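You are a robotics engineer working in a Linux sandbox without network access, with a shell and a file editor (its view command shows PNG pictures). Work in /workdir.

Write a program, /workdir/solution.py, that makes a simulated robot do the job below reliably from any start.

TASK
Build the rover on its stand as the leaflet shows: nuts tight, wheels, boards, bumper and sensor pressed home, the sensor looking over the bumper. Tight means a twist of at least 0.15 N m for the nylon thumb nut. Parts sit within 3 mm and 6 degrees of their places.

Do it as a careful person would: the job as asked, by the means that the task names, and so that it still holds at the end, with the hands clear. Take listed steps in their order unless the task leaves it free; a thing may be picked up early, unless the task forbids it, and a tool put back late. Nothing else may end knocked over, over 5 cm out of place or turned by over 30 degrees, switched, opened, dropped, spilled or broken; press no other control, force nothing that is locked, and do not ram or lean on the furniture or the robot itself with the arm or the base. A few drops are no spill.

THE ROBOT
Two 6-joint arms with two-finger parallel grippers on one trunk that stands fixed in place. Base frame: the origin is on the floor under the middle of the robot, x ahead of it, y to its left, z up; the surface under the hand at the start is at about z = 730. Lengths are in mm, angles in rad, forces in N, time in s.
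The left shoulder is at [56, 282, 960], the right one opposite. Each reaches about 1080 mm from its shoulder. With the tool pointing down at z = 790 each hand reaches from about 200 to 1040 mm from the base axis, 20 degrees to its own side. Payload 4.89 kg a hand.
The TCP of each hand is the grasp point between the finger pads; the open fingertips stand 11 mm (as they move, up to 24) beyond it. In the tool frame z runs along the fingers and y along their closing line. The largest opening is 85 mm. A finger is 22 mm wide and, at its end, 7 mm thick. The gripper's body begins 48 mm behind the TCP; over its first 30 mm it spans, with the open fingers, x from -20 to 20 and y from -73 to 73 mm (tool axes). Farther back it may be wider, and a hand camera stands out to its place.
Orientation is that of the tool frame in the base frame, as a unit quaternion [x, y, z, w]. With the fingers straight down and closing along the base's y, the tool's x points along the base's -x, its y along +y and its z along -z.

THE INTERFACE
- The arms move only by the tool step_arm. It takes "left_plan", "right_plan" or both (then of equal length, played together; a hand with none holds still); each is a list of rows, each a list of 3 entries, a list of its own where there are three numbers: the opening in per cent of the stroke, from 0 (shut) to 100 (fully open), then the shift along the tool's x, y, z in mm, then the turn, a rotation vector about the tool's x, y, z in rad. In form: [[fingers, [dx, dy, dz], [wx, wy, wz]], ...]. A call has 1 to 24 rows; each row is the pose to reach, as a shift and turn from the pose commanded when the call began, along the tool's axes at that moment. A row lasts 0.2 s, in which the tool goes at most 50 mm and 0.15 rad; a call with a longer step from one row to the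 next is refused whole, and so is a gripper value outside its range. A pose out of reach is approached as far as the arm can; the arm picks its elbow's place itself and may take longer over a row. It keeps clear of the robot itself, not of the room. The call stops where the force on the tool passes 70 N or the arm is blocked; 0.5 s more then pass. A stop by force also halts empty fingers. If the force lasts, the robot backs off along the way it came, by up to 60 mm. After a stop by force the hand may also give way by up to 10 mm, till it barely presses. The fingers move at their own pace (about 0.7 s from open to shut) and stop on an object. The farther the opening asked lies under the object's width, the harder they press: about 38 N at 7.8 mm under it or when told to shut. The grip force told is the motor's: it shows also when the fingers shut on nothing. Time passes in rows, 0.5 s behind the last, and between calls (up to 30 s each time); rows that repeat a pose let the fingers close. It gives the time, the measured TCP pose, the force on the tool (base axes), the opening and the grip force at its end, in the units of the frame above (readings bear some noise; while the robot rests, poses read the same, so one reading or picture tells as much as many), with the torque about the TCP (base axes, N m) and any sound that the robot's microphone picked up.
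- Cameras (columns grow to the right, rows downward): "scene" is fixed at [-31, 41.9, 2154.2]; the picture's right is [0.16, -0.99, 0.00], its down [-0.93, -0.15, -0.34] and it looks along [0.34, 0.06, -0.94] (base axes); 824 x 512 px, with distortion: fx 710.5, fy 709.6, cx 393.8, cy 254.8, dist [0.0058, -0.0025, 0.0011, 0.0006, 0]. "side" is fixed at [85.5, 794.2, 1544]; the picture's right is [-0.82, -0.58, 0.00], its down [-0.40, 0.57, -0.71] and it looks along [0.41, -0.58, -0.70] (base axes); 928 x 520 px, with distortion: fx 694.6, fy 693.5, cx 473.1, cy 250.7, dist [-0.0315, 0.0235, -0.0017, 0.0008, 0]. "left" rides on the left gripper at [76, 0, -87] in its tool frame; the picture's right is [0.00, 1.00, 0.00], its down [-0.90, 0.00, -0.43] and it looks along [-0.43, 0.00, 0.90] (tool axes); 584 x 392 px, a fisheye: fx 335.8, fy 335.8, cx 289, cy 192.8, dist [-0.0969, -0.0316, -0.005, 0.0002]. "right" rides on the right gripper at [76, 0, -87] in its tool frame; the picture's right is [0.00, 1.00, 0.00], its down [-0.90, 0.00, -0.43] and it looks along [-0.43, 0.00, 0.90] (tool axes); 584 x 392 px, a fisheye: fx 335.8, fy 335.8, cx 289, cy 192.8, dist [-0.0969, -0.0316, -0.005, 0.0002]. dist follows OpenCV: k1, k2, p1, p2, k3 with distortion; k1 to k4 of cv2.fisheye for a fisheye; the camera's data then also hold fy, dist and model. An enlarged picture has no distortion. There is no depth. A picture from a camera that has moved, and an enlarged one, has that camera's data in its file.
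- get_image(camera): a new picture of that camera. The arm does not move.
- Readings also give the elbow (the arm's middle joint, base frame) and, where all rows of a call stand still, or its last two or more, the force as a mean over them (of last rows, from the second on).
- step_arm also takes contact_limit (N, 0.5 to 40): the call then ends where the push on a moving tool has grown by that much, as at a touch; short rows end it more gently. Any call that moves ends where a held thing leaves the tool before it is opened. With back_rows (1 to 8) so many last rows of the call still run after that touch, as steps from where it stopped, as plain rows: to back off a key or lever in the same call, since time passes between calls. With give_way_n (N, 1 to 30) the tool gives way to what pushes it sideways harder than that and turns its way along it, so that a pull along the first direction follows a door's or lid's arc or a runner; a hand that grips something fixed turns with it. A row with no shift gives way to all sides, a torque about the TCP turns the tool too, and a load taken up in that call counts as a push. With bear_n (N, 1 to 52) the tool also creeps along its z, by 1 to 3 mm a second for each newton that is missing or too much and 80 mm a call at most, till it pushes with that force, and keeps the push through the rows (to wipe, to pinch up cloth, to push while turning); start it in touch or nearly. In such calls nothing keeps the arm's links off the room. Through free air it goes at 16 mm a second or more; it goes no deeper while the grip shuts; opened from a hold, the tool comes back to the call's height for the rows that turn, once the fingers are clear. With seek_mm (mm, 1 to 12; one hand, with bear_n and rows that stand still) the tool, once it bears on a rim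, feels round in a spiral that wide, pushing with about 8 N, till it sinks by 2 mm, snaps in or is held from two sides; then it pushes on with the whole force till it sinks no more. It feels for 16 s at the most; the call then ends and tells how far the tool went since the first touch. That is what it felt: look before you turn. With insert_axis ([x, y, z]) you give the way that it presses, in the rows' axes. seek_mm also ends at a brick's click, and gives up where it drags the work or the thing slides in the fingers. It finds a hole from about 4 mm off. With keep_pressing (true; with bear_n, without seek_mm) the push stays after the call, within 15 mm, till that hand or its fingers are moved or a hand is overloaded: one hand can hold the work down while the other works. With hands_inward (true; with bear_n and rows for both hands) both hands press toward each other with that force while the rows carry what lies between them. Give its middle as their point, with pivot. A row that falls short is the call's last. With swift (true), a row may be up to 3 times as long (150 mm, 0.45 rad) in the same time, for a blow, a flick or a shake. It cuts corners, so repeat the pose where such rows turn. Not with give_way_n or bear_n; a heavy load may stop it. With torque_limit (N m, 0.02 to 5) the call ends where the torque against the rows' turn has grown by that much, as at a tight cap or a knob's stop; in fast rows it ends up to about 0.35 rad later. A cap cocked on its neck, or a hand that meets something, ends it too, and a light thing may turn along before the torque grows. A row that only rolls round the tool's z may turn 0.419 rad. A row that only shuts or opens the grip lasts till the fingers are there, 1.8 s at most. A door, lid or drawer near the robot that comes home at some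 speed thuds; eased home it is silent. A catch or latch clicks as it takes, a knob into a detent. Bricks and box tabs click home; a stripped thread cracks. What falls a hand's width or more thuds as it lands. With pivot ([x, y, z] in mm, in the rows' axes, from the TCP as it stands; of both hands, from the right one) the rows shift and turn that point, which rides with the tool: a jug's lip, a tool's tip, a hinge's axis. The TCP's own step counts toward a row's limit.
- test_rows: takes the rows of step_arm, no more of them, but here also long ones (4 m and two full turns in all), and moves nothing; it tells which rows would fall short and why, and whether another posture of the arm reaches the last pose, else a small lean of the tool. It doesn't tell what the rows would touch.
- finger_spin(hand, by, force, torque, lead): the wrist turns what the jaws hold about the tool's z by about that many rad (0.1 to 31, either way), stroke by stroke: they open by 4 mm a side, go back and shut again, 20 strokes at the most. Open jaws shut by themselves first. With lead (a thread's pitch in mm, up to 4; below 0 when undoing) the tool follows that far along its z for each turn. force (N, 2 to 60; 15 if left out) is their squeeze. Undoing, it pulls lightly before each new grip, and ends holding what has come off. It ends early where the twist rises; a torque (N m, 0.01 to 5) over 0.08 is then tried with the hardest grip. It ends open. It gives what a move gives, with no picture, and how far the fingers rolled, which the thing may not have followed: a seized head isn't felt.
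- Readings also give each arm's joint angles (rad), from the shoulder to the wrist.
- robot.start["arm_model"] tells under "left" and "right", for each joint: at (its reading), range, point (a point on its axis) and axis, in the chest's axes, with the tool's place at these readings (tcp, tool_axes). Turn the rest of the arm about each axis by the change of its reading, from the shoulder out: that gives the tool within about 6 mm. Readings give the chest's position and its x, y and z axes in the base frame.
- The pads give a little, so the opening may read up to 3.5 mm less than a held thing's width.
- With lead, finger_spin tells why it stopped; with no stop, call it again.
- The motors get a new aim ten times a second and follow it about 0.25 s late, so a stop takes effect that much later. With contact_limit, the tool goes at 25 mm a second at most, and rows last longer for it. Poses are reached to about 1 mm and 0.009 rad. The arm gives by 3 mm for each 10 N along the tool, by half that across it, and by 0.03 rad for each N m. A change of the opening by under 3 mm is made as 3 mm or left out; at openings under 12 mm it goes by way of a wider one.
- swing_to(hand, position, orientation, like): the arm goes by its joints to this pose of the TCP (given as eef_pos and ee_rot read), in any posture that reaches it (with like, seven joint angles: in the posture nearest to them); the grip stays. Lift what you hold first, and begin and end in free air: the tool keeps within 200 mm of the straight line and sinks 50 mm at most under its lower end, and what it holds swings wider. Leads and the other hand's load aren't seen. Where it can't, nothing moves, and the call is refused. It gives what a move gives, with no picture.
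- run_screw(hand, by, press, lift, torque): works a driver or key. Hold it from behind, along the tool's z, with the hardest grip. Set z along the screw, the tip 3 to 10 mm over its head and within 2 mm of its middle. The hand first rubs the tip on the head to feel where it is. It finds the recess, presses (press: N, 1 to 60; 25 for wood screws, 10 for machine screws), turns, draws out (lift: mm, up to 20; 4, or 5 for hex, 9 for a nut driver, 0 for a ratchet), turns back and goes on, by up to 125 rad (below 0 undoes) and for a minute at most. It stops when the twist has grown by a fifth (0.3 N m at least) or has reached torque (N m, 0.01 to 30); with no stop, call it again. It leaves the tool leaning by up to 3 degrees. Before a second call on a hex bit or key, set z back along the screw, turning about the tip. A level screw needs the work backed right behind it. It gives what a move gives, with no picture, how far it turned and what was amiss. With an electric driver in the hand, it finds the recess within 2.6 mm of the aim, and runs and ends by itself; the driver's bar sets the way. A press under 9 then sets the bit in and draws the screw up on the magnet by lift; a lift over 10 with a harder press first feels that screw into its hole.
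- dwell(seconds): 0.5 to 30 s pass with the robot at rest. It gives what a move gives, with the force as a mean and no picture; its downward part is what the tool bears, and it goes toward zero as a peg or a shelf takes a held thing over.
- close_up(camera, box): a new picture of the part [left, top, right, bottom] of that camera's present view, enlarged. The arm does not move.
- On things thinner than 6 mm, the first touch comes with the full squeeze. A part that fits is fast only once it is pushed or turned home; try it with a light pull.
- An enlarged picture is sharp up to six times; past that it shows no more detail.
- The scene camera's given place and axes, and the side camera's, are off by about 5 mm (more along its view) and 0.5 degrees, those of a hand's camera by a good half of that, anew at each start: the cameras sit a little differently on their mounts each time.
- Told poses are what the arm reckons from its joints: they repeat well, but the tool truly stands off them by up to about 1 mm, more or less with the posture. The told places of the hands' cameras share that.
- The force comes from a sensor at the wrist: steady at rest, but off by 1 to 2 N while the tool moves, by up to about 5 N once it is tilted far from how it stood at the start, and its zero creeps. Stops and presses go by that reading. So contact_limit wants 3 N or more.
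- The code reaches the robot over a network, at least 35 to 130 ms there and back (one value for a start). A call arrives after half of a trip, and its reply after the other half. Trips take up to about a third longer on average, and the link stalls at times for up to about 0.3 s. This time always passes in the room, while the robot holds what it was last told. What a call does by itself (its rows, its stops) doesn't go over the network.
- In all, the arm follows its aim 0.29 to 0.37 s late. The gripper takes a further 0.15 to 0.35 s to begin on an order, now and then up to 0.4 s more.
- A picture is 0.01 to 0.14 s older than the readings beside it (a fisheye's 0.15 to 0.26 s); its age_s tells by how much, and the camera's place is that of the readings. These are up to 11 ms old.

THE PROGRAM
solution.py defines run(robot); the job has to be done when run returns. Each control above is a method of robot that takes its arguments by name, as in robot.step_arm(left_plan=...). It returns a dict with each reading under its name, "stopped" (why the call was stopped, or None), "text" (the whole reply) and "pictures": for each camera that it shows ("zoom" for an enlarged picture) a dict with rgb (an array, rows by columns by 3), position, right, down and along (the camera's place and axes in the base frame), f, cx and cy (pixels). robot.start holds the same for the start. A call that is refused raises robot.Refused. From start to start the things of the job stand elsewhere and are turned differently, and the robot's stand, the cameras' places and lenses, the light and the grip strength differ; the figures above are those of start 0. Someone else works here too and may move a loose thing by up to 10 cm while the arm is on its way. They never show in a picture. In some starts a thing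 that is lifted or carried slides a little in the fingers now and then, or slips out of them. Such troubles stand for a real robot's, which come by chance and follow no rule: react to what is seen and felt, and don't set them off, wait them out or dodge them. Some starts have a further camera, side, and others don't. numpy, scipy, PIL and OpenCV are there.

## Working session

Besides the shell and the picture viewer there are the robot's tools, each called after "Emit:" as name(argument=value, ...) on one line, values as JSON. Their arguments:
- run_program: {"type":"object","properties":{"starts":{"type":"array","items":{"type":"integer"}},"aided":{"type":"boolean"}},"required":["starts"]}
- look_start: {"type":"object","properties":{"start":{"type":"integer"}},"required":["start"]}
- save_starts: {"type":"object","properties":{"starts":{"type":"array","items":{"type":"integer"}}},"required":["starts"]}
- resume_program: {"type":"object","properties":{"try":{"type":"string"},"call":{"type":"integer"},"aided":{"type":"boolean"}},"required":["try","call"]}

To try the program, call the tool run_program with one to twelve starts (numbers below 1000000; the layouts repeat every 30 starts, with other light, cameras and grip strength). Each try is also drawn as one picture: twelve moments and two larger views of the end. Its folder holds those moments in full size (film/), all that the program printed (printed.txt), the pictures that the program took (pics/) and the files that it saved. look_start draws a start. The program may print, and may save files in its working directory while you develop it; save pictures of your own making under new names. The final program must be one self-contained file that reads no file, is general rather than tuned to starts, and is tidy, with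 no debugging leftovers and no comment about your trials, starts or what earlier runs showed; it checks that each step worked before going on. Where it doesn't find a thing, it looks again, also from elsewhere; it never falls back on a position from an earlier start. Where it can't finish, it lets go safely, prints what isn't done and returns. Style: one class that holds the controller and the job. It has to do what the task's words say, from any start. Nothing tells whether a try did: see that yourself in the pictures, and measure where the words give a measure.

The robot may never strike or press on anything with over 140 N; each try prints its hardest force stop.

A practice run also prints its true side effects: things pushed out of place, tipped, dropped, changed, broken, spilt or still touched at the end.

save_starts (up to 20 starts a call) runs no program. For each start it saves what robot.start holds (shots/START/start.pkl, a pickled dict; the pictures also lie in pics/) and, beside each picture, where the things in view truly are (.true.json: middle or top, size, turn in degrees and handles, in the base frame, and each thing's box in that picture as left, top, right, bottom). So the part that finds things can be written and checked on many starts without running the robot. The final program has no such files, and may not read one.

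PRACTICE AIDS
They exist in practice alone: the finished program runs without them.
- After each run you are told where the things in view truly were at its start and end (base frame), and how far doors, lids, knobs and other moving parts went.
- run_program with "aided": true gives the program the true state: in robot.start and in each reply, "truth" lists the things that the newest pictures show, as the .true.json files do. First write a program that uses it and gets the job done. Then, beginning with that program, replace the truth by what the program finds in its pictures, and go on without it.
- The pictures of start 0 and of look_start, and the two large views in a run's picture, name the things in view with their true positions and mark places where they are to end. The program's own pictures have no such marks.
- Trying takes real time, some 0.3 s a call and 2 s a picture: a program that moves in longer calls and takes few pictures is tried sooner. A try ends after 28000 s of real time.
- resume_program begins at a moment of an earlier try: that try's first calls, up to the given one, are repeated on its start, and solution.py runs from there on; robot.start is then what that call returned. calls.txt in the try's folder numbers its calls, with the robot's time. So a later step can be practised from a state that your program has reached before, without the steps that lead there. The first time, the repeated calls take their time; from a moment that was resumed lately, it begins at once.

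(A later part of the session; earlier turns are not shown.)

```bash
cd /workdir && cat src/a_geom.py src/b_parts.py src/c_edges.py
```

```text
import contextlib
import functools
import itertools
import math
from types import SimpleNamespace as Record

import cv2
import numpy as np
from numpy.linalg import inv as inverse
from scipy.ndimage import binary_fill_holes
from scipy.optimize import least_squares
from scipy.spatial import ConvexHull, cKDTree
from scipy.spatial.transform import Rotation

# ---------------------------------------------------------------- frames

EX, EY, EZ = np.eye(3)


def unit(v):
    return np.asarray(v, float) / np.linalg.norm(v)


def turn(axis, degrees):
    """Rotation matrix about an axis."""
    return Rotation.from_rotvec(unit(axis) * np.radians(degrees)).as_matrix()


def frame(origin=(0, 0, 0), axes=None):
    pose = np.eye(4)
    pose[:3, 3] = origin
    if axes is not None:
        pose[:3, :3] = axes
    return pose


def place(pose, points):
    """Points of a frame, given in its parent."""
    return np.asarray(points, float) @ pose[:3, :3].T + pose[:3, 3]


def shifted(pose, by):
    return frame(pose[:3, 3] + by, pose[:3, :3])


def nudged(pose, step):
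    """The pose shifted by step[:3] and turned about its origin by step[3:]."""
    return frame(pose[:3, 3] + step[:3], Rotation.from_rotvec(step[3:]).as_matrix() @ pose[:3, :3])


def step_between(start, end):
    """The step for which nudged(start, step) is end."""
    spin = Rotation.from_matrix(end[:3, :3] @ start[:3, :3].T).as_rotvec()
    return np.r_[end[:3, 3] - start[:3, 3], spin]


def apart(start, end):
    """Distance in mm and angle in degrees between two poses."""
    step = step_between(start, end)
    return np.linalg.norm(step[:3]), np.degrees(np.linalg.norm(step[3:]))


def angle(a, b):
    return np.degrees(np.arccos(np.clip(unit(a) @ unit(b), -1, 1)))


def aligning(a, b):
    """The smallest rotation that takes direction a to direction b."""
    axis = np.cross(a, b)
    if np.linalg.norm(axis) < 1e-9:
        axis = np.cross(a, np.eye(3)[np.argmin(np.abs(a))])
    return turn(axis, angle(a, b))


# ---------------------------------------------------------------- solids

def prism(colour, outline, ends, axis=2):
    """A convex outline, in the two axes that follow `axis`, drawn out along it."""
    outline = np.asarray(outline, float)
    after = np.roll(outline, -1, 0)
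    if np.sum(outline[:, 0] * after[:, 1] - outline[:, 1] * after[:, 0]) < 0:
        outline = outline[::-1]
    rings = [np.c_[np.full(len(outline), end), outline] for end in sorted(ends)]
    return colour, np.roll(rings, axis, 2)


def block(colour, x, y, z, corner=0.0, axis=2):
    """A box between these limits, its edges along `axis` rounded."""
    ends, u, v = np.sort(np.roll([x, y, z], -axis, 0))
    outline = []
    for quarter, (i, j) in enumerate([(1, 1), (0, 1), (0, 0), (1, 0)]):
        middle = np.array([u[i] + corner * (1 - 2 * i), v[j] + corner * (1 - 2 * j)])
        for a in np.radians(90 * quarter + np.linspace(0, 90, 5 if corner else 1)):
            outline.append(middle + corner * np.array([np.cos(a), np.sin(a)]))
    return prism(colour, outline, ends, axis)


def disc(colour, middle, radius, ends, axis=2):
    a = np.linspace(0, 2 * np.pi, 32, endpoint=False)
    return prism(colour, middle + radius * np.c_[np.cos(a), np.sin(a)], ends, axis)


def solid(prisms, spacing=1.5):
    """A body of prisms, with their faces as planes and with points along their edges."""
    normals, offsets, first, edges = [], [], [], []
    for index, (_, (low, high)) in enumerate(prisms):
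        n, base, up = len(low), len(normals), unit(high[0] - low[0])
        sides = [unit(np.cross(low[(i + 1) % n] - low[i], up)) for i in range(n)]
        first.append(base)
        normals += sides + [-up, up]
        offsets += [s @ p for s, p in zip(sides, low)] + [-up @ low[0], up @ high[0]]
        thick = (high[0] - low[0]) @ up > 0.3
        for i in range(n):
            j = (i + 1) % n
            edges.append((high[i], high[j], base + i, base + n + 1, index))
            if thick:
                edges.append((low[i], low[j], base + i, base + n, index))
                edges.append((low[j], high[j], base + i, base + j, index))
    starts, stops, face_a, face_b, owner = (np.array(column) for column in zip(*edges))
    body = Record(prisms=prisms, normals=np.array(normals), offsets=np.array(offsets), first=np.array(first),
                  colours=np.array([colour for colour, _ in prisms]), starts=starts, stops=stops,
                  corners=np.vstack([rings.reshape(-1, 3) for _, rings in prisms]))
    lengths = np.linalg.norm(stops - starts, axis=1)
    counts = np.maximum(1, np.round(lengths / spacing)).astype(int)
    edge = np.repeat(np.arange(len(edges)), counts)
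    share = np.concatenate([(np.arange(n) + 0.5) / n for n in counts])
    points = starts[edge] + share[:, None] * (stops - starts)[edge]

    # Edges buried in a neighbour, or flush with one of the same colour, don't show.
    a, b = 0.2 * body.normals[face_a[edge]], 0.2 * body.normals[face_b[edge]]
    sharp = np.sum(a * b, 1) < 0.035
    beyond, past_a, past_b = (plane_gaps(body, points + side) < 0 for side in (a + b, a - b, b - a))
    alike = body.colours[owner[edge], None] == body.colours
    buried = beyond.any(1) & (past_a.any(1) & past_b.any(1) | ~sharp)
    flush = sharp & ~beyond.any(1) & ((past_a | past_b) & alike).any(1)
    keep = ~buried & ~flush
    body.edge, body.share, body.points, body.sharp = edge[keep], share[keep], points[keep], sharp[keep]
    body.face_a, body.face_b, body.owner = face_a[body.edge], face_b[body.edge], owner[body.edge]
    body.tangents = ((stops - starts) / lengths[:, None])[body.edge]
    body.stretch = (lengths / counts)[body.edge]
    body.low, body.high = body.corners.min(0), body.corners.max(0)
    body.hull = body.corners[ConvexHull(body.corners).vertices]
    body.middle = (body.low + body.high) / 2
    body.radius = np.linalg.norm(body.corners - body.middle, axis=1).max()
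    return body


def plane_gaps(body, points):
    """How far each point lies outside each prism (negative inside)."""
    return np.maximum.reduceat(points @ body.normals.T - body.offsets, body.first, axis=1)


def cast(body, eye, points):
    """Where rays from the eye through the points meet the body (1 is at the point), and which prism."""
    slope = ((points - eye) @ body.normals.T).astype(np.float32)
    slope[slope == 0] = 1e-9
    reach = (body.offsets - body.normals @ eye).astype(np.float32) / slope
    enter = np.maximum.reduceat(np.where(slope < 0, reach, -np.inf), body.first, axis=1)
    leave = np.minimum.reduceat(np.where(slope > 0, reach, np.inf), body.first, axis=1)
    enter[(enter > leave) | (enter < 0)] = np.inf
    return enter.min(1), enter.argmin(1)


def surface(prisms, spacing):
    """Points all over the faces of the prisms."""
    def shares(length):
        return np.linspace(0, 1, int(np.ceil(length / spacing)) + 1)[:, None, None]

    points = []
    for _, (low, high) in prisms:
        rim = np.vstack([p + shares(np.linalg.norm(q - p))[:-1, 0] * (q - p) for p, q in zip(low, np.roll(low, -1, 0))])
        up, inward = high[0] - low[0], low.mean(0) - rim
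        cap = rim + shares(np.linalg.norm(inward, axis=1).max()) * inward
        points += [rim + shares(np.linalg.norm(up)) * up, cap, cap + up]
    points = np.vstack([p.reshape(-1, 3) for p in points])
    return points[np.unique(np.round(points / (0.7 * spacing)), axis=0, return_index=True)[1]]
# ---------------------------------------------------------------- the kit, in mm

def span(half, middle=0.0):
    return middle - half, middle + half


def wall(colour, axis, length, inner, thick, height):
    """A wall along x or y, bevelled inside at the top; `thick` is signed and points outward."""
    outline = np.array([(inner, 0), (inner + thick, 0), (inner + thick, height),
                        (inner + np.sign(thick), height), (inner, height - 1.1)])
    return prism(colour, outline[:, ::-1] if axis else outline, length, axis)


def pocket(colour, x, half_x, half_y, thick, height):
    return ([wall(colour, 0, span(half_x + thick, x), s * half_y, s * thick, height) for s in (1, -1)]
            + [wall(colour, 1, span(half_y + thick), x + s * half_x, s * thick, height) for s in (1, -1)])


def ring(colour, inner, outer, ends):
    a = np.linspace(0, 2 * np.pi, 21)
    rays = np.c_[np.cos(a), np.sin(a)]
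    return [prism(colour, [inner * p, outer * p, outer * q, inner * q], ends) for p, q in zip(rays, rays[1:])]


def arrow(base, tip, y, half):
    return prism("white", [(base, y - half), (base, y + half), (tip, y)], (0, 0.1))


def board(colour, half_x, half_y, pins, parts):
    """A circuit board on two plugs, and the ways to hold it by its edges."""
    plugs = [block("black", span(2.55, s * (half_x - 5.5)), span(1.27 * n + 0.2), (0, 8.2))
             for s, n in zip((-1, 1), pins)]
    holds = [(1, span(half_x - 2), span(half_y), (8.2, 9.9)), (0, span(half_x), span(half_y - 2), (8.2, 9.9))]
    return [block(colour, span(half_x), span(half_y), (8.2, 9.9), 1.7)] + parts + plugs, holds


def chassis_prisms():
    """The chassis on its stand; the origin is on top of the plate, x points to the front."""
    prisms = [block("slate", span(90), span(59), (-2.9, 0), 5.4), block("slate", (90, 106), span(30), (-2.9, 0)),
              block("wood", (-99, 115), span(45), (-STAND_HEIGHT, -2.9), 3.5), arrow(46, 60.3, 0, 8.3)]
    prisms += pocket("slate", 0, 36.6, 19.6, 2.2, 6.2) + pocket("slate", 97, 5.2, 15.2, 1.9, 9)
    for s, far in ((1, 110.3), (-1, -94.3)):
        prisms += [disc("slate", (72 * s, 0), 7.9, (0, 23.8)), disc("steel", (72 * s, 0), 3, (23.8, STUD_TOP)),
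                   block("wood", span(20), span(3.6, 63.3 * s), (-2.9, 3), 1.5),
                   block("wood", span(3.6, far), span(20), (-2.9, 3), 1.5)]
        for t in (1, -1):
            across = (33.1 * t, 57.9 * t)
            prisms += [wall("grey", 0, (8.1 * s, 77.9 * s), 35.6 * t, -2.5 * t, 10),
                       wall("grey", 0, (8.1 * s, 57 * s), 55.4 * t, 2.5 * t, 10),
                       wall("grey", 1, across, 10.6 * s, -2.5 * s, 10), wall("grey", 1, across, 75.4 * s, 2.5 * s, 10)]
    return prisms


def deck_prisms():
    sockets = [(-61.5, 31, 2, 2), (-32.5, 31, 2, 4), (-4, 25.5, 8, 2),
               (-56.5, -30, 2, 6), (-33.5, -30, 2, 3), (-4, -25.5, 5, 2)]
    return ([block("orange", span(86), span(55), (-2.5, 0))] + pocket("orange", 40, 6.2, 11.7, 2.5, 13)
            + [block("black", span(1.27 * nx + 2.12, x), span(1.27 * ny + 2.12, y), (0, 8.2))
               for x, y, nx, ny in sockets]
            + [arrow(62, 80.2, 32 * s, 10.2) for s in (1, -1)]
            + [disc("any", (72 * s, 0), 3.3, (0, 0.1)) for s in (1, -1)])


def kind(name, prisms, holds=(), ups="+z", count=1, alike=1):
    """One kind of part.

    holds: (closing axis, x, y, z limits) of boxes whose two faces the pads may take.
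    ups: which of its axes can point up when it rests.  alike: how many turns about z leave it the same.
    """
    axes = {"x": EX, "y": EY, "z": EZ}
    rests = [aligning(axes[up[1]] * float(up[0] + "1"), EZ) for up in ups.split()]
    turns = [frame(axes=turn(EZ, 360 * k / alike)) for k in range(alike)]
    return Record(name=name, body=solid(prisms), holds=holds, rests=rests, count=count, turns=turns,
                  round=alike > 2, aspects={}, grasps=None)


TABLE, MAT_THICKNESS, STAND_HEIGHT, STUD_TOP = 730.0, 11.0, 32.5, 35.5
MAT_LOW, MAT_HIGH = np.array([-127.5, -398.5]), np.array([193.5, 398.5])
MAT = solid([block("mat", *zip(MAT_LOW, MAT_HIGH), (-STAND_HEIGHT - MAT_THICKNESS, -STAND_HEIGHT))], 50)
LEAFLET = solid([prism("white", [(-43.5, -137), (221, -292), (221, -330), (-43.5, -330)], span(213), 1)], 50)
CHASSIS = kind("chassis", chassis_prisms())
DECK = kind("deck", deck_prisms(), [(1, (-12, 4), span(30.2), (0, 8.2)), (0, (31.3, 48.7), span(14.2), (0, 13))])
BATTERY = kind("battery",
               [block("blue", span(36), span(19), (1.6, 19.7)), block("blue", span(34.7), span(17.7), (0, 1.6)),
                block("white", span(22), span(15), (19.7, 19.8))],
               [(1, span(36), span(19), (1.6, 19.7)), (0, span(36), span(19), (1.6, 19.7))], "+z -z +y -y", alike=2)
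MOTOR = kind("motor",
             [block("teal", (-5, 32), span(11), (0, 19), 2.7), block("steel", (-26, -5), span(10), (0.9, 18.1), 6.2, 0),
              block("black", (-32, -26), span(11), (0, 19), 2.7), disc("white", (21, 0), 4.2, (19, 22.6)),
              disc("white", (21, 0), 2.7, (22.6, 32.7))] + [disc("steel", (1, y), 1.6, (19, 19.1)) for y in span(7.5)],
             [(0, span(32), span(8.5), (0, 19)), (1, (-5, 29), span(11), (0, 19)), (2, (-5, 16), span(11), (0, 19))],
             "+z +y -y", count=4)
WHEEL = kind("wheel",
             [disc("yellow", (0, 0), 21, (16.6, 16.7)), disc("yellow", (0, 0), 20.6, (-0.1, 0.3)),
              disc("black", (0, 0), 27.8, (2.3, 16.6)), disc("black", (0, 0), 26.1, (0, 2.3)),
              disc("hole", (0, 0), 3.1, (-0.2, 0.3))] + ring("black", 21.1, 26.2, (16.6, 19.7)),
             [(1, span(3), span(27.4), (2.3, 17.1))], "+z -z +x", count=4, alike=24)
NUT = kind("nut",
           [disc("white", (0, 0), 11.7, (4, 14)), disc("ivory", (0, 0), 6.5, (0, 4)),
            disc("hole", (0, 0), 3.4, (14, 14.1)), disc("hole", (0, 0), 3.7, (-0.1, 0.3))],
           [(1, span(3), span(11.3), (4, 14))], "+z -z +x", count=2, alike=24)
CONTROLLER = kind("controller", *board("purple", 31, 16, (5, 8), [
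    block("beige", (-5, 13), (-5, 11), (9.9, 13), 1), block("beige", (-29.6, -20.4), (-1.6, 7.6), (9.9, 13.1), 1.5),
    block("black", (19.5, 24.6), (-1.5, 7.6), (9.9, 11.1))]), "+z -z")
RECEIVER = kind("receiver", *board("green", 20, 12, (4, 2), [block("beige", (-5, 13), span(8), (9.9, 18), 1)]), "+z -z")
DRIVER = kind("motor driver", *board("red", 17, 15, (3, 6), [block("black", (-7, 11), span(9), (9.9, 21.8))]), "+z -z")
SERVO = kind("servo",
             [block("moss", span(11.5), span(6), (0, 24)), disc("moss", (0, 0), 5.8, (24, 27.6)),
              disc("steel", (0, 0), 2.4, (27.6, 34.7)), block("white", span(10), (5.7, 6.1), (13.9, 23))],
             [(1, span(11.5), span(6), (0, 24)), (0, span(11.5), span(6), (0, 24))], "+z +y -y +x -x")
SENSOR = kind("sensor",
              [block("navy", (-10, 4), span(23), (8, 30), 2.3), disc("grey", (0, 0), 11, (0, 8))]
              + [disc("steel", (y, 19), 8, (4, 10.5), 0) for y in span(13)],
              [(1, (-7.7, 1.7), span(23), (8, 30)), (0, (-10, 10.5), span(15), (13, 25))], "+z +x -x -z")
BUMPER = kind("bumper",
              [block("yellow", span(5.1), span(47.8), (9.3, 21.3), 4.3), block("black", span(5), span(15), (0, 9.3))],
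              [(0, span(5.1), span(40), (9.3, 21.3)), (2, span(5.1), span(43), (9.3, 21.3))], "+z +x -z", alike=2)
LOOSE = [DECK, BATTERY, WHEEL, BUMPER, MOTOR, CONTROLLER, DRIVER, SENSOR, RECEIVER, SERVO, NUT]
# ---------------------------------------------------------------- fitting solids to pictures

def project(view, points):
    local = place(inverse(view.pose), points)
    return local[..., :2] / np.maximum(local[..., 2:], 1e-3) * view.f + view.centre


def in_view(view, points, margin=4):
    pixels = project(view, points)
    return np.all((pixels > margin) & (pixels < np.array(view.rgb.shape[1::-1]) - 1 - margin), -1)


def hidden(view, points, others):
    """Which points the other bodies, given with their poses, hide from the camera."""
    eye, lost = view.pose[:3, 3], np.zeros(len(points), bool)
    rays = points - eye
    for body, pose in others:
        towards = place(pose, body.middle) - eye
        along = np.clip(rays @ towards / np.sum(rays * rays, 1), 0, 1)
        near = ~lost & (np.linalg.norm(rays * along[:, None] - towards, axis=1) < body.radius)
        if near.any():
            back = inverse(pose)
            lost[near] = cast(body, place(back, eye), place(back, points[near]))[0] < 0.995
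    return lost


def facing_edges(body, eye, index):
    """Which of these edge points show from a place in the body's own frame."""
    facing = body.normals @ eye > body.offsets
    a, b = facing[body.face_a[index]], facing[body.face_b[index]]
    index = index[(a != b) | (a & body.sharp[index])]
    if len(index):
        points = body.points[index]
        index = index[(1 - cast(body, eye, points)[0]) * np.linalg.norm(points - eye, axis=1) < 0.5]
    return index


def seen_edges(body, pose, view, others=()):
    """Indices of the body's edge points that the picture should show."""
    framed = np.flatnonzero(in_view(view, place(pose, body.points)))
    index = facing_edges(body, place(inverse(pose), view.pose[:3, 3]), framed)
    return index[~hidden(view, place(pose, body.points[index]), list(others) + view.own)]


def sample(image, pixels):
    pixels = pixels.astype(np.float32)
    return cv2.remap(image, pixels[..., 0], pixels[..., 1], cv2.INTER_LINEAR, borderMode=cv2.BORDER_REPLICATE)


def match_edges(view, points, tangents, reach):
    """Seek an edge of the picture across each edge point, about `reach` mm to either side.

    Gives the direction of search in space, how far along it the edge lies (mm), and its clearness (0 to 1).
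    """
    eye = view.pose[:3, 3]
    across = np.cross(tangents, points - eye)
    across /= np.linalg.norm(across, axis=1, keepdims=True) + 1e-9
    pixels = project(view, points)
    along = project(view, points + 0.1 * tangents) - pixels
    along /= np.linalg.norm(along, axis=1, keepdims=True) + 1e-9
    normal = along[:, ::-1] * [-1, 1]
    per_mm = np.sum((project(view, points + 0.1 * across) - pixels) * normal, 1) / 0.1
    scale = np.median(np.abs(per_mm))
    stride = max(1.0, 0.2 * scale, reach * scale / 10)
    count = int(np.ceil(2.5 * reach * scale / stride)) + 3
    steps = np.arange(-count, count + 1) * stride
    line = pixels[:, None] + normal[:, None] * steps[:, None]
    strips = [sample(view.smooth, line + k * stride * along[:, None]) for k in (-3, -1, 1, 3)]
    profile = np.mean(strips, 0)
    change = profile[:, 2:] - profile[:, :-2]
    level = cv2.blur(profile, (9, 1))[:, 1:-1] + 20
    bright = np.sum(change * level, 2, keepdims=True) / np.sum(level * level, 2, keepdims=True)
    tint = np.linalg.norm(change - bright * level, axis=2) / level.mean(2)
    strength = np.hypot(bright[..., 0], 1.5 * tint)
    middle = strength[:, 1:-1]
    peaks = np.where((middle >= strength[:, 2:]) & (middle > strength[:, :-2]), middle, 0)
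    clear = peaks ** 2 / (peaks ** 2 + 0.07 ** 2)
    near = np.exp(-0.5 * (steps[2:-2] / (reach * np.abs(per_mm[:, None]) + 1)) ** 2)
    best = np.argmax(clear * peaks ** 0.3 * near, 1)
    rows = np.arange(len(points))
    before, at, after = (strength[rows, best + k] for k in range(3))
    between = np.clip(0.5 * (before - after) / np.minimum(before - 2 * at + after, -1e-6), -0.5, 0.5)
    found = steps[best + 2] + between * stride

    # An edge of the picture belongs to the nearest edge of the solid that runs its way.
    spot = pixels + normal * found[:, None]
    rivals = cKDTree(pixels).query(spot, k=list(range(1, min(5, len(points)) + 1)))[1]
    away = np.abs(np.sum((spot[:, None] - pixels[rivals]) * normal[rivals], 2))
    parallel = np.abs(np.sum(along[rivals] * along[:, None], 2)) > 0.95
    taken = np.any(parallel & (away < np.abs(found[:, None]) - 1.0), 1)
    return across, found / per_mm, clear[rows, best] * ~taken


EDGE_NOISE = 1.0

# How far a pose may stray from what is expected, along (mm) and about (rad) three axes.
FREE = (1e3,) * 6
LEVEL = (1e3, 1e3, 1e3, 1e-5, 1e-5, 1e3)
RESTING = (1e3, 1e3, 1e-3, 1e-5, 1e-5, 1e3)
LYING = (30, 30, 3, 0.1, 0.1, 1)
ROUGHLY = (3, 3, 3, 0.1, 0.1, 0.1)
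IN_PLACE = (0.15, 0.15, 0.1, 0.002, 0.002, 0.004)
ON_STUD = (0.1, 0.1, 5, 0.001, 0.001, 0.001)
HELD_FAST = (1, 1, 0.3, 0.004, 0.004, 0.01)
HELD_LOOSELY = (3, 1, 3, 0.01, 0.2, 0.01)
ON_STAND = (3, 3, 0.5, 0.001, 0.001, 0.01)
ON_ROVER = (0.4, 0.4, 0.05, 0.005, 0.005, 0.005)


def edge_rows(body, pose, view, index, reach):
    """Least-squares rows that move a body onto its edges in one picture: points, directions, gaps, weights."""
    points = place(pose, body.points[index])
    across, gap, clear = match_edges(view, points, body.tangents[index] @ pose[:3, :3].T, reach)
    return points, across, gap, clear * body.stretch[index] / (1 + (gap / (0.8 * reach)) ** 2)


def fit(body, pose, views, reaches, others=(), spread=FREE, prior=None, axes=np.eye(3)):
    """Refine a body's pose on its edges. Along and about each of the axes it stays within about `spread` of `prior`."""
    pivot = frame(body.middle)
    prior = (pose if prior is None else prior) @ pivot
    basis = np.kron(np.eye(2), axes)
    stiffness = basis @ np.diag((EDGE_NOISE / np.asarray(spread, float)) ** 2) @ basis.T
    for reach in reaches:
        middle = pose @ pivot
        normal, right = stiffness + np.diag([0.3, 0.3, 0.3, 30, 30, 30]), stiffness @ step_between(middle, prior)
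        for view in views:
            index = seen_edges(body, pose, view, others)
            if len(index) > 5:
                points, across, gap, weight = edge_rows(body, pose, view, index, reach)
                rows = np.c_[across, np.cross(points - middle[:3, 3], across)]
                normal += rows.T @ (rows * weight[:, None])
                right += rows.T @ (weight * gap)
        pose = nudged(middle, np.linalg.solve(normal, right)) @ inverse(pivot)
    return pose


def boldness(body, eye, index):
    """The length that edge points show, less where the same paint lies on both sides."""
    points = body.points[index]
    across = np.cross(body.tangents[index], points - eye) / np.linalg.norm(points - eye, axis=1, keepdims=True)
    length = np.linalg.norm(across, axis=1)
    aside = 0.6 * across / (length[:, None] + 1e-9)
    reach, owner = cast(body, eye, np.vstack([points + aside, points - aside]))
    one, other = np.where(np.isfinite(reach), body.colours[owner], "").reshape(2, -1)
    return body.stretch[index] * length * np.where(one == other, 0.25, 1.0)


def edge_lengths(body, pose, views, others=(), within=0.6):
    """What length of a body's edges the pictures bear out, and what length they should show."""
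    good, total = 0.0, 1e-6
    for view in views:
        index = seen_edges(body, pose, view, others)
        if len(index) > 5:
            _, gap, clear = match_edges(view, place(pose, body.points[index]),
                                        body.tangents[index] @ pose[:3, :3].T, 1.5 * within)
            weight = boldness(body, place(inverse(pose), view.pose[:3, 3]), index)
            good += np.sum(weight * np.clip(1.6 * clear - 0.4, 0, 1) * np.exp(-0.5 * (gap / within) ** 2))
            total += weight.sum()
    return good, total


def edge_share(body, pose, views, others=(), within=0.6):
    """The share of a body's visible edges that the pictures bear out."""
    return np.divide(*edge_lengths(body, pose, views, others, within))


def hand_eye(tools, sightings, weights, height=None):
    """The camera's error in the tool frame, and the one level pose, that best explain these sightings of a body."""
    def unpack(x):
        return nudged(np.eye(4), x[:6]), frame(x[6:9], turn(EZ, x[9]))

    def misfit(x):
        eye, pose = unpack(x)
        steps = [weight * step_between(pose, tool @ eye @ inverse(tool) @ seen)
                 for tool, seen, weight in zip(tools, sightings, weights)]
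        return np.r_[(steps / np.repeat([0.3, 0.002], 3)).ravel(), x[:6] / np.repeat([4, 0.01], 3),
                     0 if height is None else 50 * (x[8] - height)]

    first = sightings[np.argmax(weights)]
    start = np.r_[np.zeros(6), first[:3, 3], np.degrees(np.arctan2(first[1, 0], first[0, 0]))]
    return unpack(least_squares(misfit, start, loss="soft_l1", x_scale="jac").x)
```

```bash
cd /workdir && cat src/d_find.py src/e_arm.py
```

```text
# ---------------------------------------------------------------- finding parts in pictures

# Each paint's colour in light that shows the mat as listed, and how much glare it may take on.
PAINTS = {"mat": (66, 104, 82, 0), "grey": (120, 121, 122, 20), "white": (185, 183, 178, 20),
          "steel": (140, 138, 136, 90), "slate": (48, 49, 53, 30), "black": (24, 24, 25, 45), "hole": (50, 52, 44, 45),
          "beige": (146, 137, 122, 60), "wood": (140, 108, 74, 30), "orange": (175, 85, 36, 45),
          "yellow": (172, 145, 30, 60), "red": (135, 20, 25, 60), "purple": (62, 36, 80, 60),
          "blue": (42, 100, 178, 70), "navy": (27, 52, 132, 70), "teal": (30, 112, 115, 60),
          "green": (22, 85, 46, 60), "moss": (22, 52, 40, 70), "ivory": (185, 183, 178, 20)}
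PAINT_INDEX = {name: i for i, name in enumerate(list(PAINTS) + ["any"])}
SHADES, BRIGHTEST = 40, 300.0


def paint_table():
    """For every colour that a pixel can have, how well it goes with each paint (0 to 1)."""
    def features(rgb):
        logs = np.log(rgb + 5)
        return np.stack([logs[..., 0] - logs[..., 1], logs[..., 2] - logs[..., 1], logs.mean(-1)], -1)

    levels = ((np.arange(SHADES) + 0.5) / SHADES) ** 2 * BRIGHTEST
    colours = np.stack(np.meshgrid(levels, levels, levels, indexing="ij"), -1).reshape(-1, 3)
    pixels = features(colours).astype(np.float32)
    hue = 0.04 + 1.5 / (colours.mean(1, keepdims=True) + 5)
    spread = np.c_[hue, hue, np.full_like(hue, 0.2)].astype(np.float32)
    odds = np.zeros((len(colours), len(PAINT_INDEX)), np.float32)
    for i, (*rgb, gloss) in enumerate(PAINTS.values()):
        glares = np.linspace(0, 1, 7) ** 2 * gloss
        for light, glare in itertools.product((0.3, 0.45, 0.65, 0.9, 1.2, 1.5), glares):
            miss = np.sum(((pixels - features(light * np.array(rgb) + glare).astype(np.float32)) / spread) ** 2, 1)
            odds[:, i] += (1 + miss / 5) ** -4
    odds[:, -1] = best = odds.max(1)
    return odds / (odds + 0.15 * best[:, None] + 1e-3)


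def shade_of(view):
    """The picture as indices into the paint table."""
    steps = np.minimum(np.sqrt(view.smooth * view.gain / BRIGHTEST) * SHADES, SHADES - 1).astype(np.int32)
    return (steps[..., 0] * SHADES + steps[..., 1]) * SHADES + steps[..., 2]


def mat_pixels(view):
    red, green, blue = np.moveaxis(view.smooth + 3, 2, 0)
    return (green > 1.25 * red) & (green > 1.1 * blue)


def ray(view, pixels):
    directions = np.concatenate([(pixels - view.centre) / view.f, np.ones_like(pixels[..., :1])], -1)
    return directions @ view.pose[:3, :3].T


def on_level(view, pixels, z):
    """Where the pixels' rays reach this height."""
    directions = ray(view, np.asarray(pixels, float))
    reach = (z - view.pose[2, 3]) / np.minimum(directions[..., 2], -0.05)
    return view.pose[:3, 3] + directions * reach[..., None]


def reduced(view, centre, half, grain):
    """A square of the picture, `half` mm to each side of a point, at about `grain` mm a pixel."""
    middle = project(view, centre)
    shrink = view.f / place(inverse(view.pose), centre)[2] * grain
    size = int(2 * half / grain)
    corner = middle - shrink * size / 2
    source = cv2.GaussianBlur(view.smooth, (0, 0), 0.45 * shrink) if shrink > 1.5 else view.smooth
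    smooth = cv2.warpAffine(source, np.array([[shrink, 0, corner[0]], [0, shrink, corner[1]]]), (size, size),
                            flags=cv2.INTER_LINEAR | cv2.WARP_INVERSE_MAP, borderMode=cv2.BORDER_REPLICATE)
    return Record(pose=view.pose, f=view.f / shrink, centre=(view.centre - corner) / shrink, smooth=smooth,
                  gain=view.gain)


def slopes(view):
    """The picture's structure tensor (xx, xy, yy), from relative changes of brightness and tint."""
    logs = np.log(view.smooth + 20)
    logs = 1.5 * logs - 0.9 * logs.mean(2, keepdims=True)
    dx, dy = cv2.Sobel(logs, -1, 1, 0) / 4, cv2.Sobel(logs, -1, 0, 1) / 4
    return np.sum(dx * dx, 2), np.sum(dx * dy, 2), np.sum(dy * dy, 2)


def edge_planes(view):
    """For eight directions, how clear an edge runs that way at or next to each pixel."""
    xx, xy, yy = slopes(view)
    strength = np.hypot(xx - yy, 2 * xy)
    way = np.arctan2(2 * xy, xx - yy)
    clear = strength / (strength + 0.1 ** 2)
    planes = np.dstack([clear * np.maximum(0, -np.cos(way - k * np.pi / 4)) ** 2 for k in range(8)])
    return 0.6 * cv2.dilate(planes, np.ones((3, 3))) + 0.4 * cv2.dilate(planes, np.ones((5, 5)))


def aspect(part, direction):
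    """Sample points on the edges and faces that a kind of part shows toward a direction of its own frame."""
    key = tuple(np.round(4 * direction).astype(int))
    if key not in part.aspects:
        body, toward = part.body, unit(key)
        eye = body.middle + 400 * toward
        index = facing_edges(body, eye, np.arange(len(body.points)))
        length = np.cumsum(boldness(body, eye, index))
        index = index[np.searchsorted(length, (np.arange(80) + 0.5) / 80 * length[-1])]
        grid = np.linspace(-body.radius, body.radius, 40)
        aims = body.middle + np.array(list(itertools.product(grid, grid, [0]))) @ aligning(EZ, toward).T
        reach, owner = cast(body, eye, aims)
        hit = np.flatnonzero(np.isfinite(reach))
        hit = hit[np.linspace(0, len(hit) - 1, 80).astype(int)]
        faces, colours = eye + (aims[hit] - eye) * reach[hit, None], body.colours[owner[hit]]
        keyed = colours == body.colours[0]
        part.aspects[key] = (body.points[index], body.tangents[index], faces,
                             np.array([PAINT_INDEX[c] for c in colours]), faces[keyed if keyed.any() else ...].mean(0))
    return part.aspects[key]


def search(part, view, spot, attitudes, keep=4):
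    """The likeliest poses of a part whose main colour shows around a spot on the ground."""
    grain = max(0.7, part.body.radius / 42)
    small = reduced(view, spot, 1.7 * part.body.radius + 20, grain)
    planes, shades = edge_planes(small), shade_of(small)
    eye = view.pose[:3, 3]
    toward = unit(eye - spot)
    edges, tangents, faces, paints, anchors = map(np.array, zip(*[aspect(part, toward @ axes) for axes in attitudes]))
    hull = part.body.hull @ attitudes[:, 2].T
    anchors = np.einsum("hij,hj->hi", attitudes, anchors)
    origins = spot + toward * ((anchors[:, 2] - hull.min(0)) / toward[2])[:, None] - anchors

    def pixels(points):
        return project(small, points @ attitudes.transpose(0, 2, 1) + origins[:, None])

    size, steps = len(shades), np.arange(-12, 13, 3)
    shifts = np.array(list(itertools.product(steps, steps)))
    at_edges = pixels(edges)
    along = pixels(edges + tangents) - at_edges
    way = np.round(np.arctan2(along[..., 1], along[..., 0]) * 8 / np.pi).astype(int) % 8
    at_edges, at_faces = (np.clip(np.round(p), 12, size - 13).astype(np.int32) @ [1, size]
                          for p in (at_edges, pixels(faces)))
    scores = np.array([planes.reshape(-1, 8)[at_edges + shift, way].mean(1)
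                       * PAINT_FIT[shades.ravel()[at_faces + shift], paints].mean(1) for shift in shifts @ [1, size]])
    best, poses = scores.max(0), []
    while len(poses) < keep and best.max() > max(0.15, 0.75 * scores.max()):
        h = best.argmax()
        shift = shifts[scores[:, h].argmax()]
        anchor = origins[h] + anchors[h]
        poses.append(frame(on_level(small, project(small, anchor) + shift, anchor[2]) - anchors[h], attitudes[h]))
        likeness = np.max([np.sum(attitudes * (attitudes[h] @ same[:3, :3]), (1, 2)) for same in part.turns], 0)
        best[likeness > 1 + 2 * np.cos(np.radians(22))] = 0
    return poses


def paint_share(part, pose, views, others=()):
    """How well the pictures' colours go with the part's faces (0 to 1)."""
    fits = []
    for view in views:
        toward = unit(place(inverse(pose), view.pose[:3, 3]) - part.body.middle)
        _, _, faces, paints, _ = aspect(part, toward)
        points = place(pose, faces)
        shown = in_view(view, points) & ~hidden(view, points, list(others) + view.own)
        columns, rows = np.round(project(view, points[shown])).astype(int).T
        fits.extend(PAINT_FIT[view.shades[rows, columns], paints[shown]])
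    return np.mean(fits) if len(fits) > 10 else 0.0


def match(part, pose, views, others=()):
    """How well the pictures bear out a part at this pose (0 to 1)."""
    return edge_share(part.body, pose, views, others) * paint_share(part, pose, views, others)


def covered(view, bodies, paint=None):
    """A mask of the pixels that the bodies, given with their poses, take up; or only their prisms of one paint."""
    mask = np.zeros(view.shades.shape, np.uint8)
    for body, pose in bodies:
        for colour, rings in body.prisms:
            corners = place(pose, rings.reshape(-1, 3))
            if paint in (None, colour) and place(inverse(view.pose), corners)[:, 2].min() > 10:
                cv2.fillConvexPoly(mask, cv2.convexHull(np.round(project(view, corners)).astype(np.int32)), 1)
    return cv2.dilate(mask, np.ones((9, 9))) > 0


def seeds(part, view, allowed, per_mm):
    """Pixels around which a part may show: patches of its colour or, for the faint ones, of corners."""
    colour, rings = part.body.prisms[0]
    size = np.linalg.norm(rings - rings.mean((0, 1)), axis=2).max() * per_mm / 2
    fitting = PAINT_FIT[view.shades, PAINT_INDEX[colour]]

    def halved(image):
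        return cv2.resize(image.astype(np.float32), None, fx=0.5, fy=0.5, interpolation=cv2.INTER_AREA)

    def gathered(image):
        return cv2.GaussianBlur(image, (0, 0), 0.55 * size)

    if part in (NUT, SERVO, RECEIVER):
        xx, xy, yy = slopes(view)
        weight = allowed * (xx + yy > 0.05 ** 2) / (np.sqrt(xx + yy) + 0.1) ** 2
        xx, xy, yy = (gathered(halved(weight * term)) for term in (xx, xy, yy))
        patch, response = None, 5 * (xx + yy - np.hypot(xx - yy, 2 * xy)) * gathered(halved(fitting))
    else:
        patch = halved(binary_fill_holes(allowed & (fitting > 0.75)))
        response = gathered(patch)
    found = []
    while len(found) < part.count + 3 and response.max() > 0.08:
        peak = np.array(cv2.minMaxLoc(response)[3], float)
        cv2.circle(response, np.int32(peak), int(1.7 * size), 0, -1)
        if patch is not None:
            pixels = np.argwhere(patch > 0.5)[:, ::-1]
            for _ in range(5):
                near = np.linalg.norm(pixels - peak, axis=1) < 1.2 * size
                peak = pixels[near].mean(0) if near.any() else peak
        if all(np.linalg.norm(2 * peak - other) > size for other in found):
            found.append(2 * peak + 0.5)
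    return found


def sphere(count):
    """Directions spread evenly all round."""
    z = 1 - (2 * np.arange(count) + 1) / count
    a = np.arange(count) * np.pi * (3 - np.sqrt(5))
    return np.c_[np.sqrt(1 - z * z) * np.cos(a), np.sqrt(1 - z * z) * np.sin(a), z]


def levelled(part, pose):
    """The pose turned about the part's middle into its nearest way of resting, and by how many degrees."""
    up = pose[2, :3]
    ups = [rest[2] for rest in part.rests]
    if part.round:
        ups = [EZ, -EZ, unit([up[0] + 1e-9, up[1], 0])]
    lying = pose[:3, :3] @ max(ups, key=lambda u: u @ up)
    pivot = frame(place(pose, part.body.middle))
    return pivot @ frame(axes=aligning(lying, EZ)) @ inverse(pivot) @ pose, angle(lying, EZ)


def lowest(part, pose):
    return place(pose, part.body.hull)[:, 2].min()


def overlap(a, b):
    """Whether two things would take up the same room."""
    if np.linalg.norm(middle_of(a) - middle_of(b)) > a.part.body.radius + b.part.body.radius:
        return False
    for one, other in ((a, b), (b, a)):
        body = one.part.body
        inner = np.vstack([body.middle, (body.hull[::3] + body.middle) / 2])
        if np.mean(plane_gaps(other.part.body, place(inverse(other.pose) @ one.pose, inner)).min(1) < 0) > 0.15:
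            return True
    return np.linalg.norm(middle_of(a) - middle_of(b)) < 12


def middle_of(thing):
    return place(thing.pose, thing.part.body.middle)


PAINT_FIT = paint_table()
# ---------------------------------------------------------------- arm, gripper and hand camera

SIDES = {"left": 1, "right": -1}
DOWN = np.diag([-1.0, 1.0, -1.0])
SHOULDER = np.array([60.0, 420.0, 960.0])
UPPER_ARM, FOREARM, WRIST_ASIDE, WRIST_LINK, HAND_LENGTH = 425.0, 392.2, 134.0, 100.0, 242.0
JOINT_LIMITS = np.array([(-2.9, 2.9), (-1.6, 1.9), (0.3, 2.7), (-1.1, 4.7), (0.35, 2.8), (-2.98, 2.98)])
STROKE, LEAST_GAP = 85.2, 2.0


def posture(side, poses):
    """For tool poses: how far the joints stay from their limits (rad), the wrist's roll and its joints' places."""
    mirror = np.array([1, SIDES[side], 1])
    x, z = poses[:, :3, 0] * mirror, poses[:, :3, 2] * mirror
    wrist = poses[:, :3, 3] * mirror - HAND_LENGTH * z - SHOULDER
    out = np.hypot(wrist[:, 0], wrist[:, 1])
    heading = np.arctan2(wrist[:, 1], wrist[:, 0]) + np.arcsin(WRIST_ASIDE / np.maximum(out, 200))
    ahead = np.c_[np.cos(heading), np.sin(heading), 0 * out]
    aside = np.cross(EZ, ahead)
    pitch = np.arctan2(-z[:, 2], -np.sum(z * ahead, 1))
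    link = np.sin(pitch)[:, None] * ahead - np.cos(pitch)[:, None] * EZ
    knuckle = wrist - WRIST_LINK * link
    far, high = np.sum(knuckle * ahead, 1), knuckle[:, 2]
    bend = np.clip((far ** 2 + high ** 2 - UPPER_ARM ** 2 - FOREARM ** 2) / (2 * UPPER_ARM * FOREARM), -1, 1)
    elbow = np.arccos(bend)
    lean = np.arctan2(far, high) - np.arctan2(FOREARM * np.sin(elbow), UPPER_ARM + FOREARM * bend)
    roll = np.arctan2(np.sum(np.cross(link, x) * z, 1), -np.sum(link * x, 1))
    angles = np.c_[-heading, lean, elbow, lean + elbow + pitch - np.pi / 2, np.arccos(-np.sum(z * aside, 1)), roll]
    margin = np.c_[angles - JOINT_LIMITS[:, 0], JOINT_LIMITS[:, 1] - angles, (out - 270) / 200,
                   (wrist[:, 0] - 150) / 200].min(1)
    places = np.stack([wrist, knuckle, knuckle + WRIST_ASIDE * aside], 1) + SHOULDER
    return Record(margin=margin, roll=roll * SIDES[side], places=places * mirror)


def route(side, start, end, shares):
    """Poses along a straight move, the wrist rolling the way that stays inside its range."""
    swing = Rotation.from_matrix(aligning(start[:3, 2], end[:3, 2])).as_rotvec()
    swung = Rotation.from_rotvec(swing).as_matrix() @ start[:3, :3]
    roll = math.atan2(end[:3, 0] @ swung[:, 1], end[:3, 0] @ swung[:, 0])
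    first, last = posture(side, np.array([start, end])).roll
    roll += 2 * np.pi * round((first - last - roll) / (2 * np.pi))
    shares = np.asarray(shares, float)[:, None]
    poses = np.tile(np.eye(4), (len(shares), 1, 1))
    poses[:, :3, :3] = (Rotation.from_rotvec(shares * swing).as_matrix() @ start[:3, :3]
                        @ Rotation.from_rotvec(shares * roll * EZ).as_matrix())
    poses[:, :3, 3] = start[:3, 3] + shares * (end[:3, 3] - start[:3, 3])
    return poses, np.hypot(np.linalg.norm(swing), roll)


def fingertip(opening):
    """How far the fingertips stand beyond the TCP."""
    return math.sqrt(57.5 ** 2 - (37 - (STROKE - opening) / 2) ** 2) - 33


def finger_prisms(opening, gap=0.0, more=0.0):
    """The two fingers' ends in the tool frame: the room they sweep in opening by `gap` a side, grown by `more`."""
    tip, inner, outer = fingertip(opening) + more, opening / 2 - more, opening / 2 + gap + more
    prisms = []
    for s in (1, -1):
        back = np.array([(inner + 2, tip - 7), (outer + 11, tip - 7), (outer + 13.5, tip - 12),
                         (outer + 13.5, tip - 40), (inner + 2, tip - 40)])
        prisms += [block("black", span(11 + more), (s * inner, s * (outer + 6.7)), (tip - 39, tip), 5, 1),
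                   prism("black", back * (s, 1), span(7 + more), 0)]
    return prisms


def palm_prisms(opening):
    """The rest of the hand in the tool frame: links, body and camera."""
    tip, half = fingertip(opening), opening / 2
    prisms = [block("black", span(33), span(42), (-102, -58), 20), disc("black", (0, 0), 40, (-200, -100)),
              block("black", (-56, -35), span(18), (-122, -83)), block("black", (64, 100), span(20), (-118, -82)),
              block("black", (35, 70), span(10), (-135, -105))]
    for s in (1, -1):
        knuckle = [(half, tip - 38), (half + 14, tip - 38), (half + 32, tip - 48), (half + 32, tip - 57), (half, tip - 52)]
        inner = [(half - 1, tip - 40), (half + 13, tip - 40), (22, -94), (4, -90)]
        outer = [(half + 18, tip - 50), (half + 32, tip - 50), (0.28 * half + 58, -105), (0.28 * half + 40, -105)]
        prisms += [prism("black", np.array(outline) * (s, 1), span(wide), 0)
                   for outline, wide in ((knuckle, 14), (inner, 20), (outer, 14))]
    return prisms


@functools.cache
def gripper(opening):
    """The hand as a solid that hides things from its camera."""
    return solid(finger_prisms(opening, more=0.8) + palm_prisms(opening), 100)


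@functools.cache
def gripper_points(opening):
    """Points on the fingers, closely spaced, and on the rest of the hand."""
    fingers, palm = surface(finger_prisms(opening, LEAST_GAP), 3), surface(palm_prisms(opening + 2 * LEAST_GAP), 11)
    return fingers.astype(np.float32), palm.astype(np.float32)


def lens_pixel(lens, direction):
    """Where a direction in a fisheye camera's own axes shows in its picture."""
    off = math.atan2(math.hypot(*direction[:2]), direction[2])
    radius = off * np.polyval(np.r_[lens["dist"][::-1], 1], off ** 2)
    return np.array([lens["cx"], lens["cy"]]) + lens["f"] * radius * direction[:2] / (math.hypot(*direction[:2]) + 1e-9)


def camera_pose(picture):
    axes = np.column_stack([picture["right"], picture["down"], picture["along"]])
    return frame(picture["position"], Rotation.from_matrix(axes).as_matrix())
```

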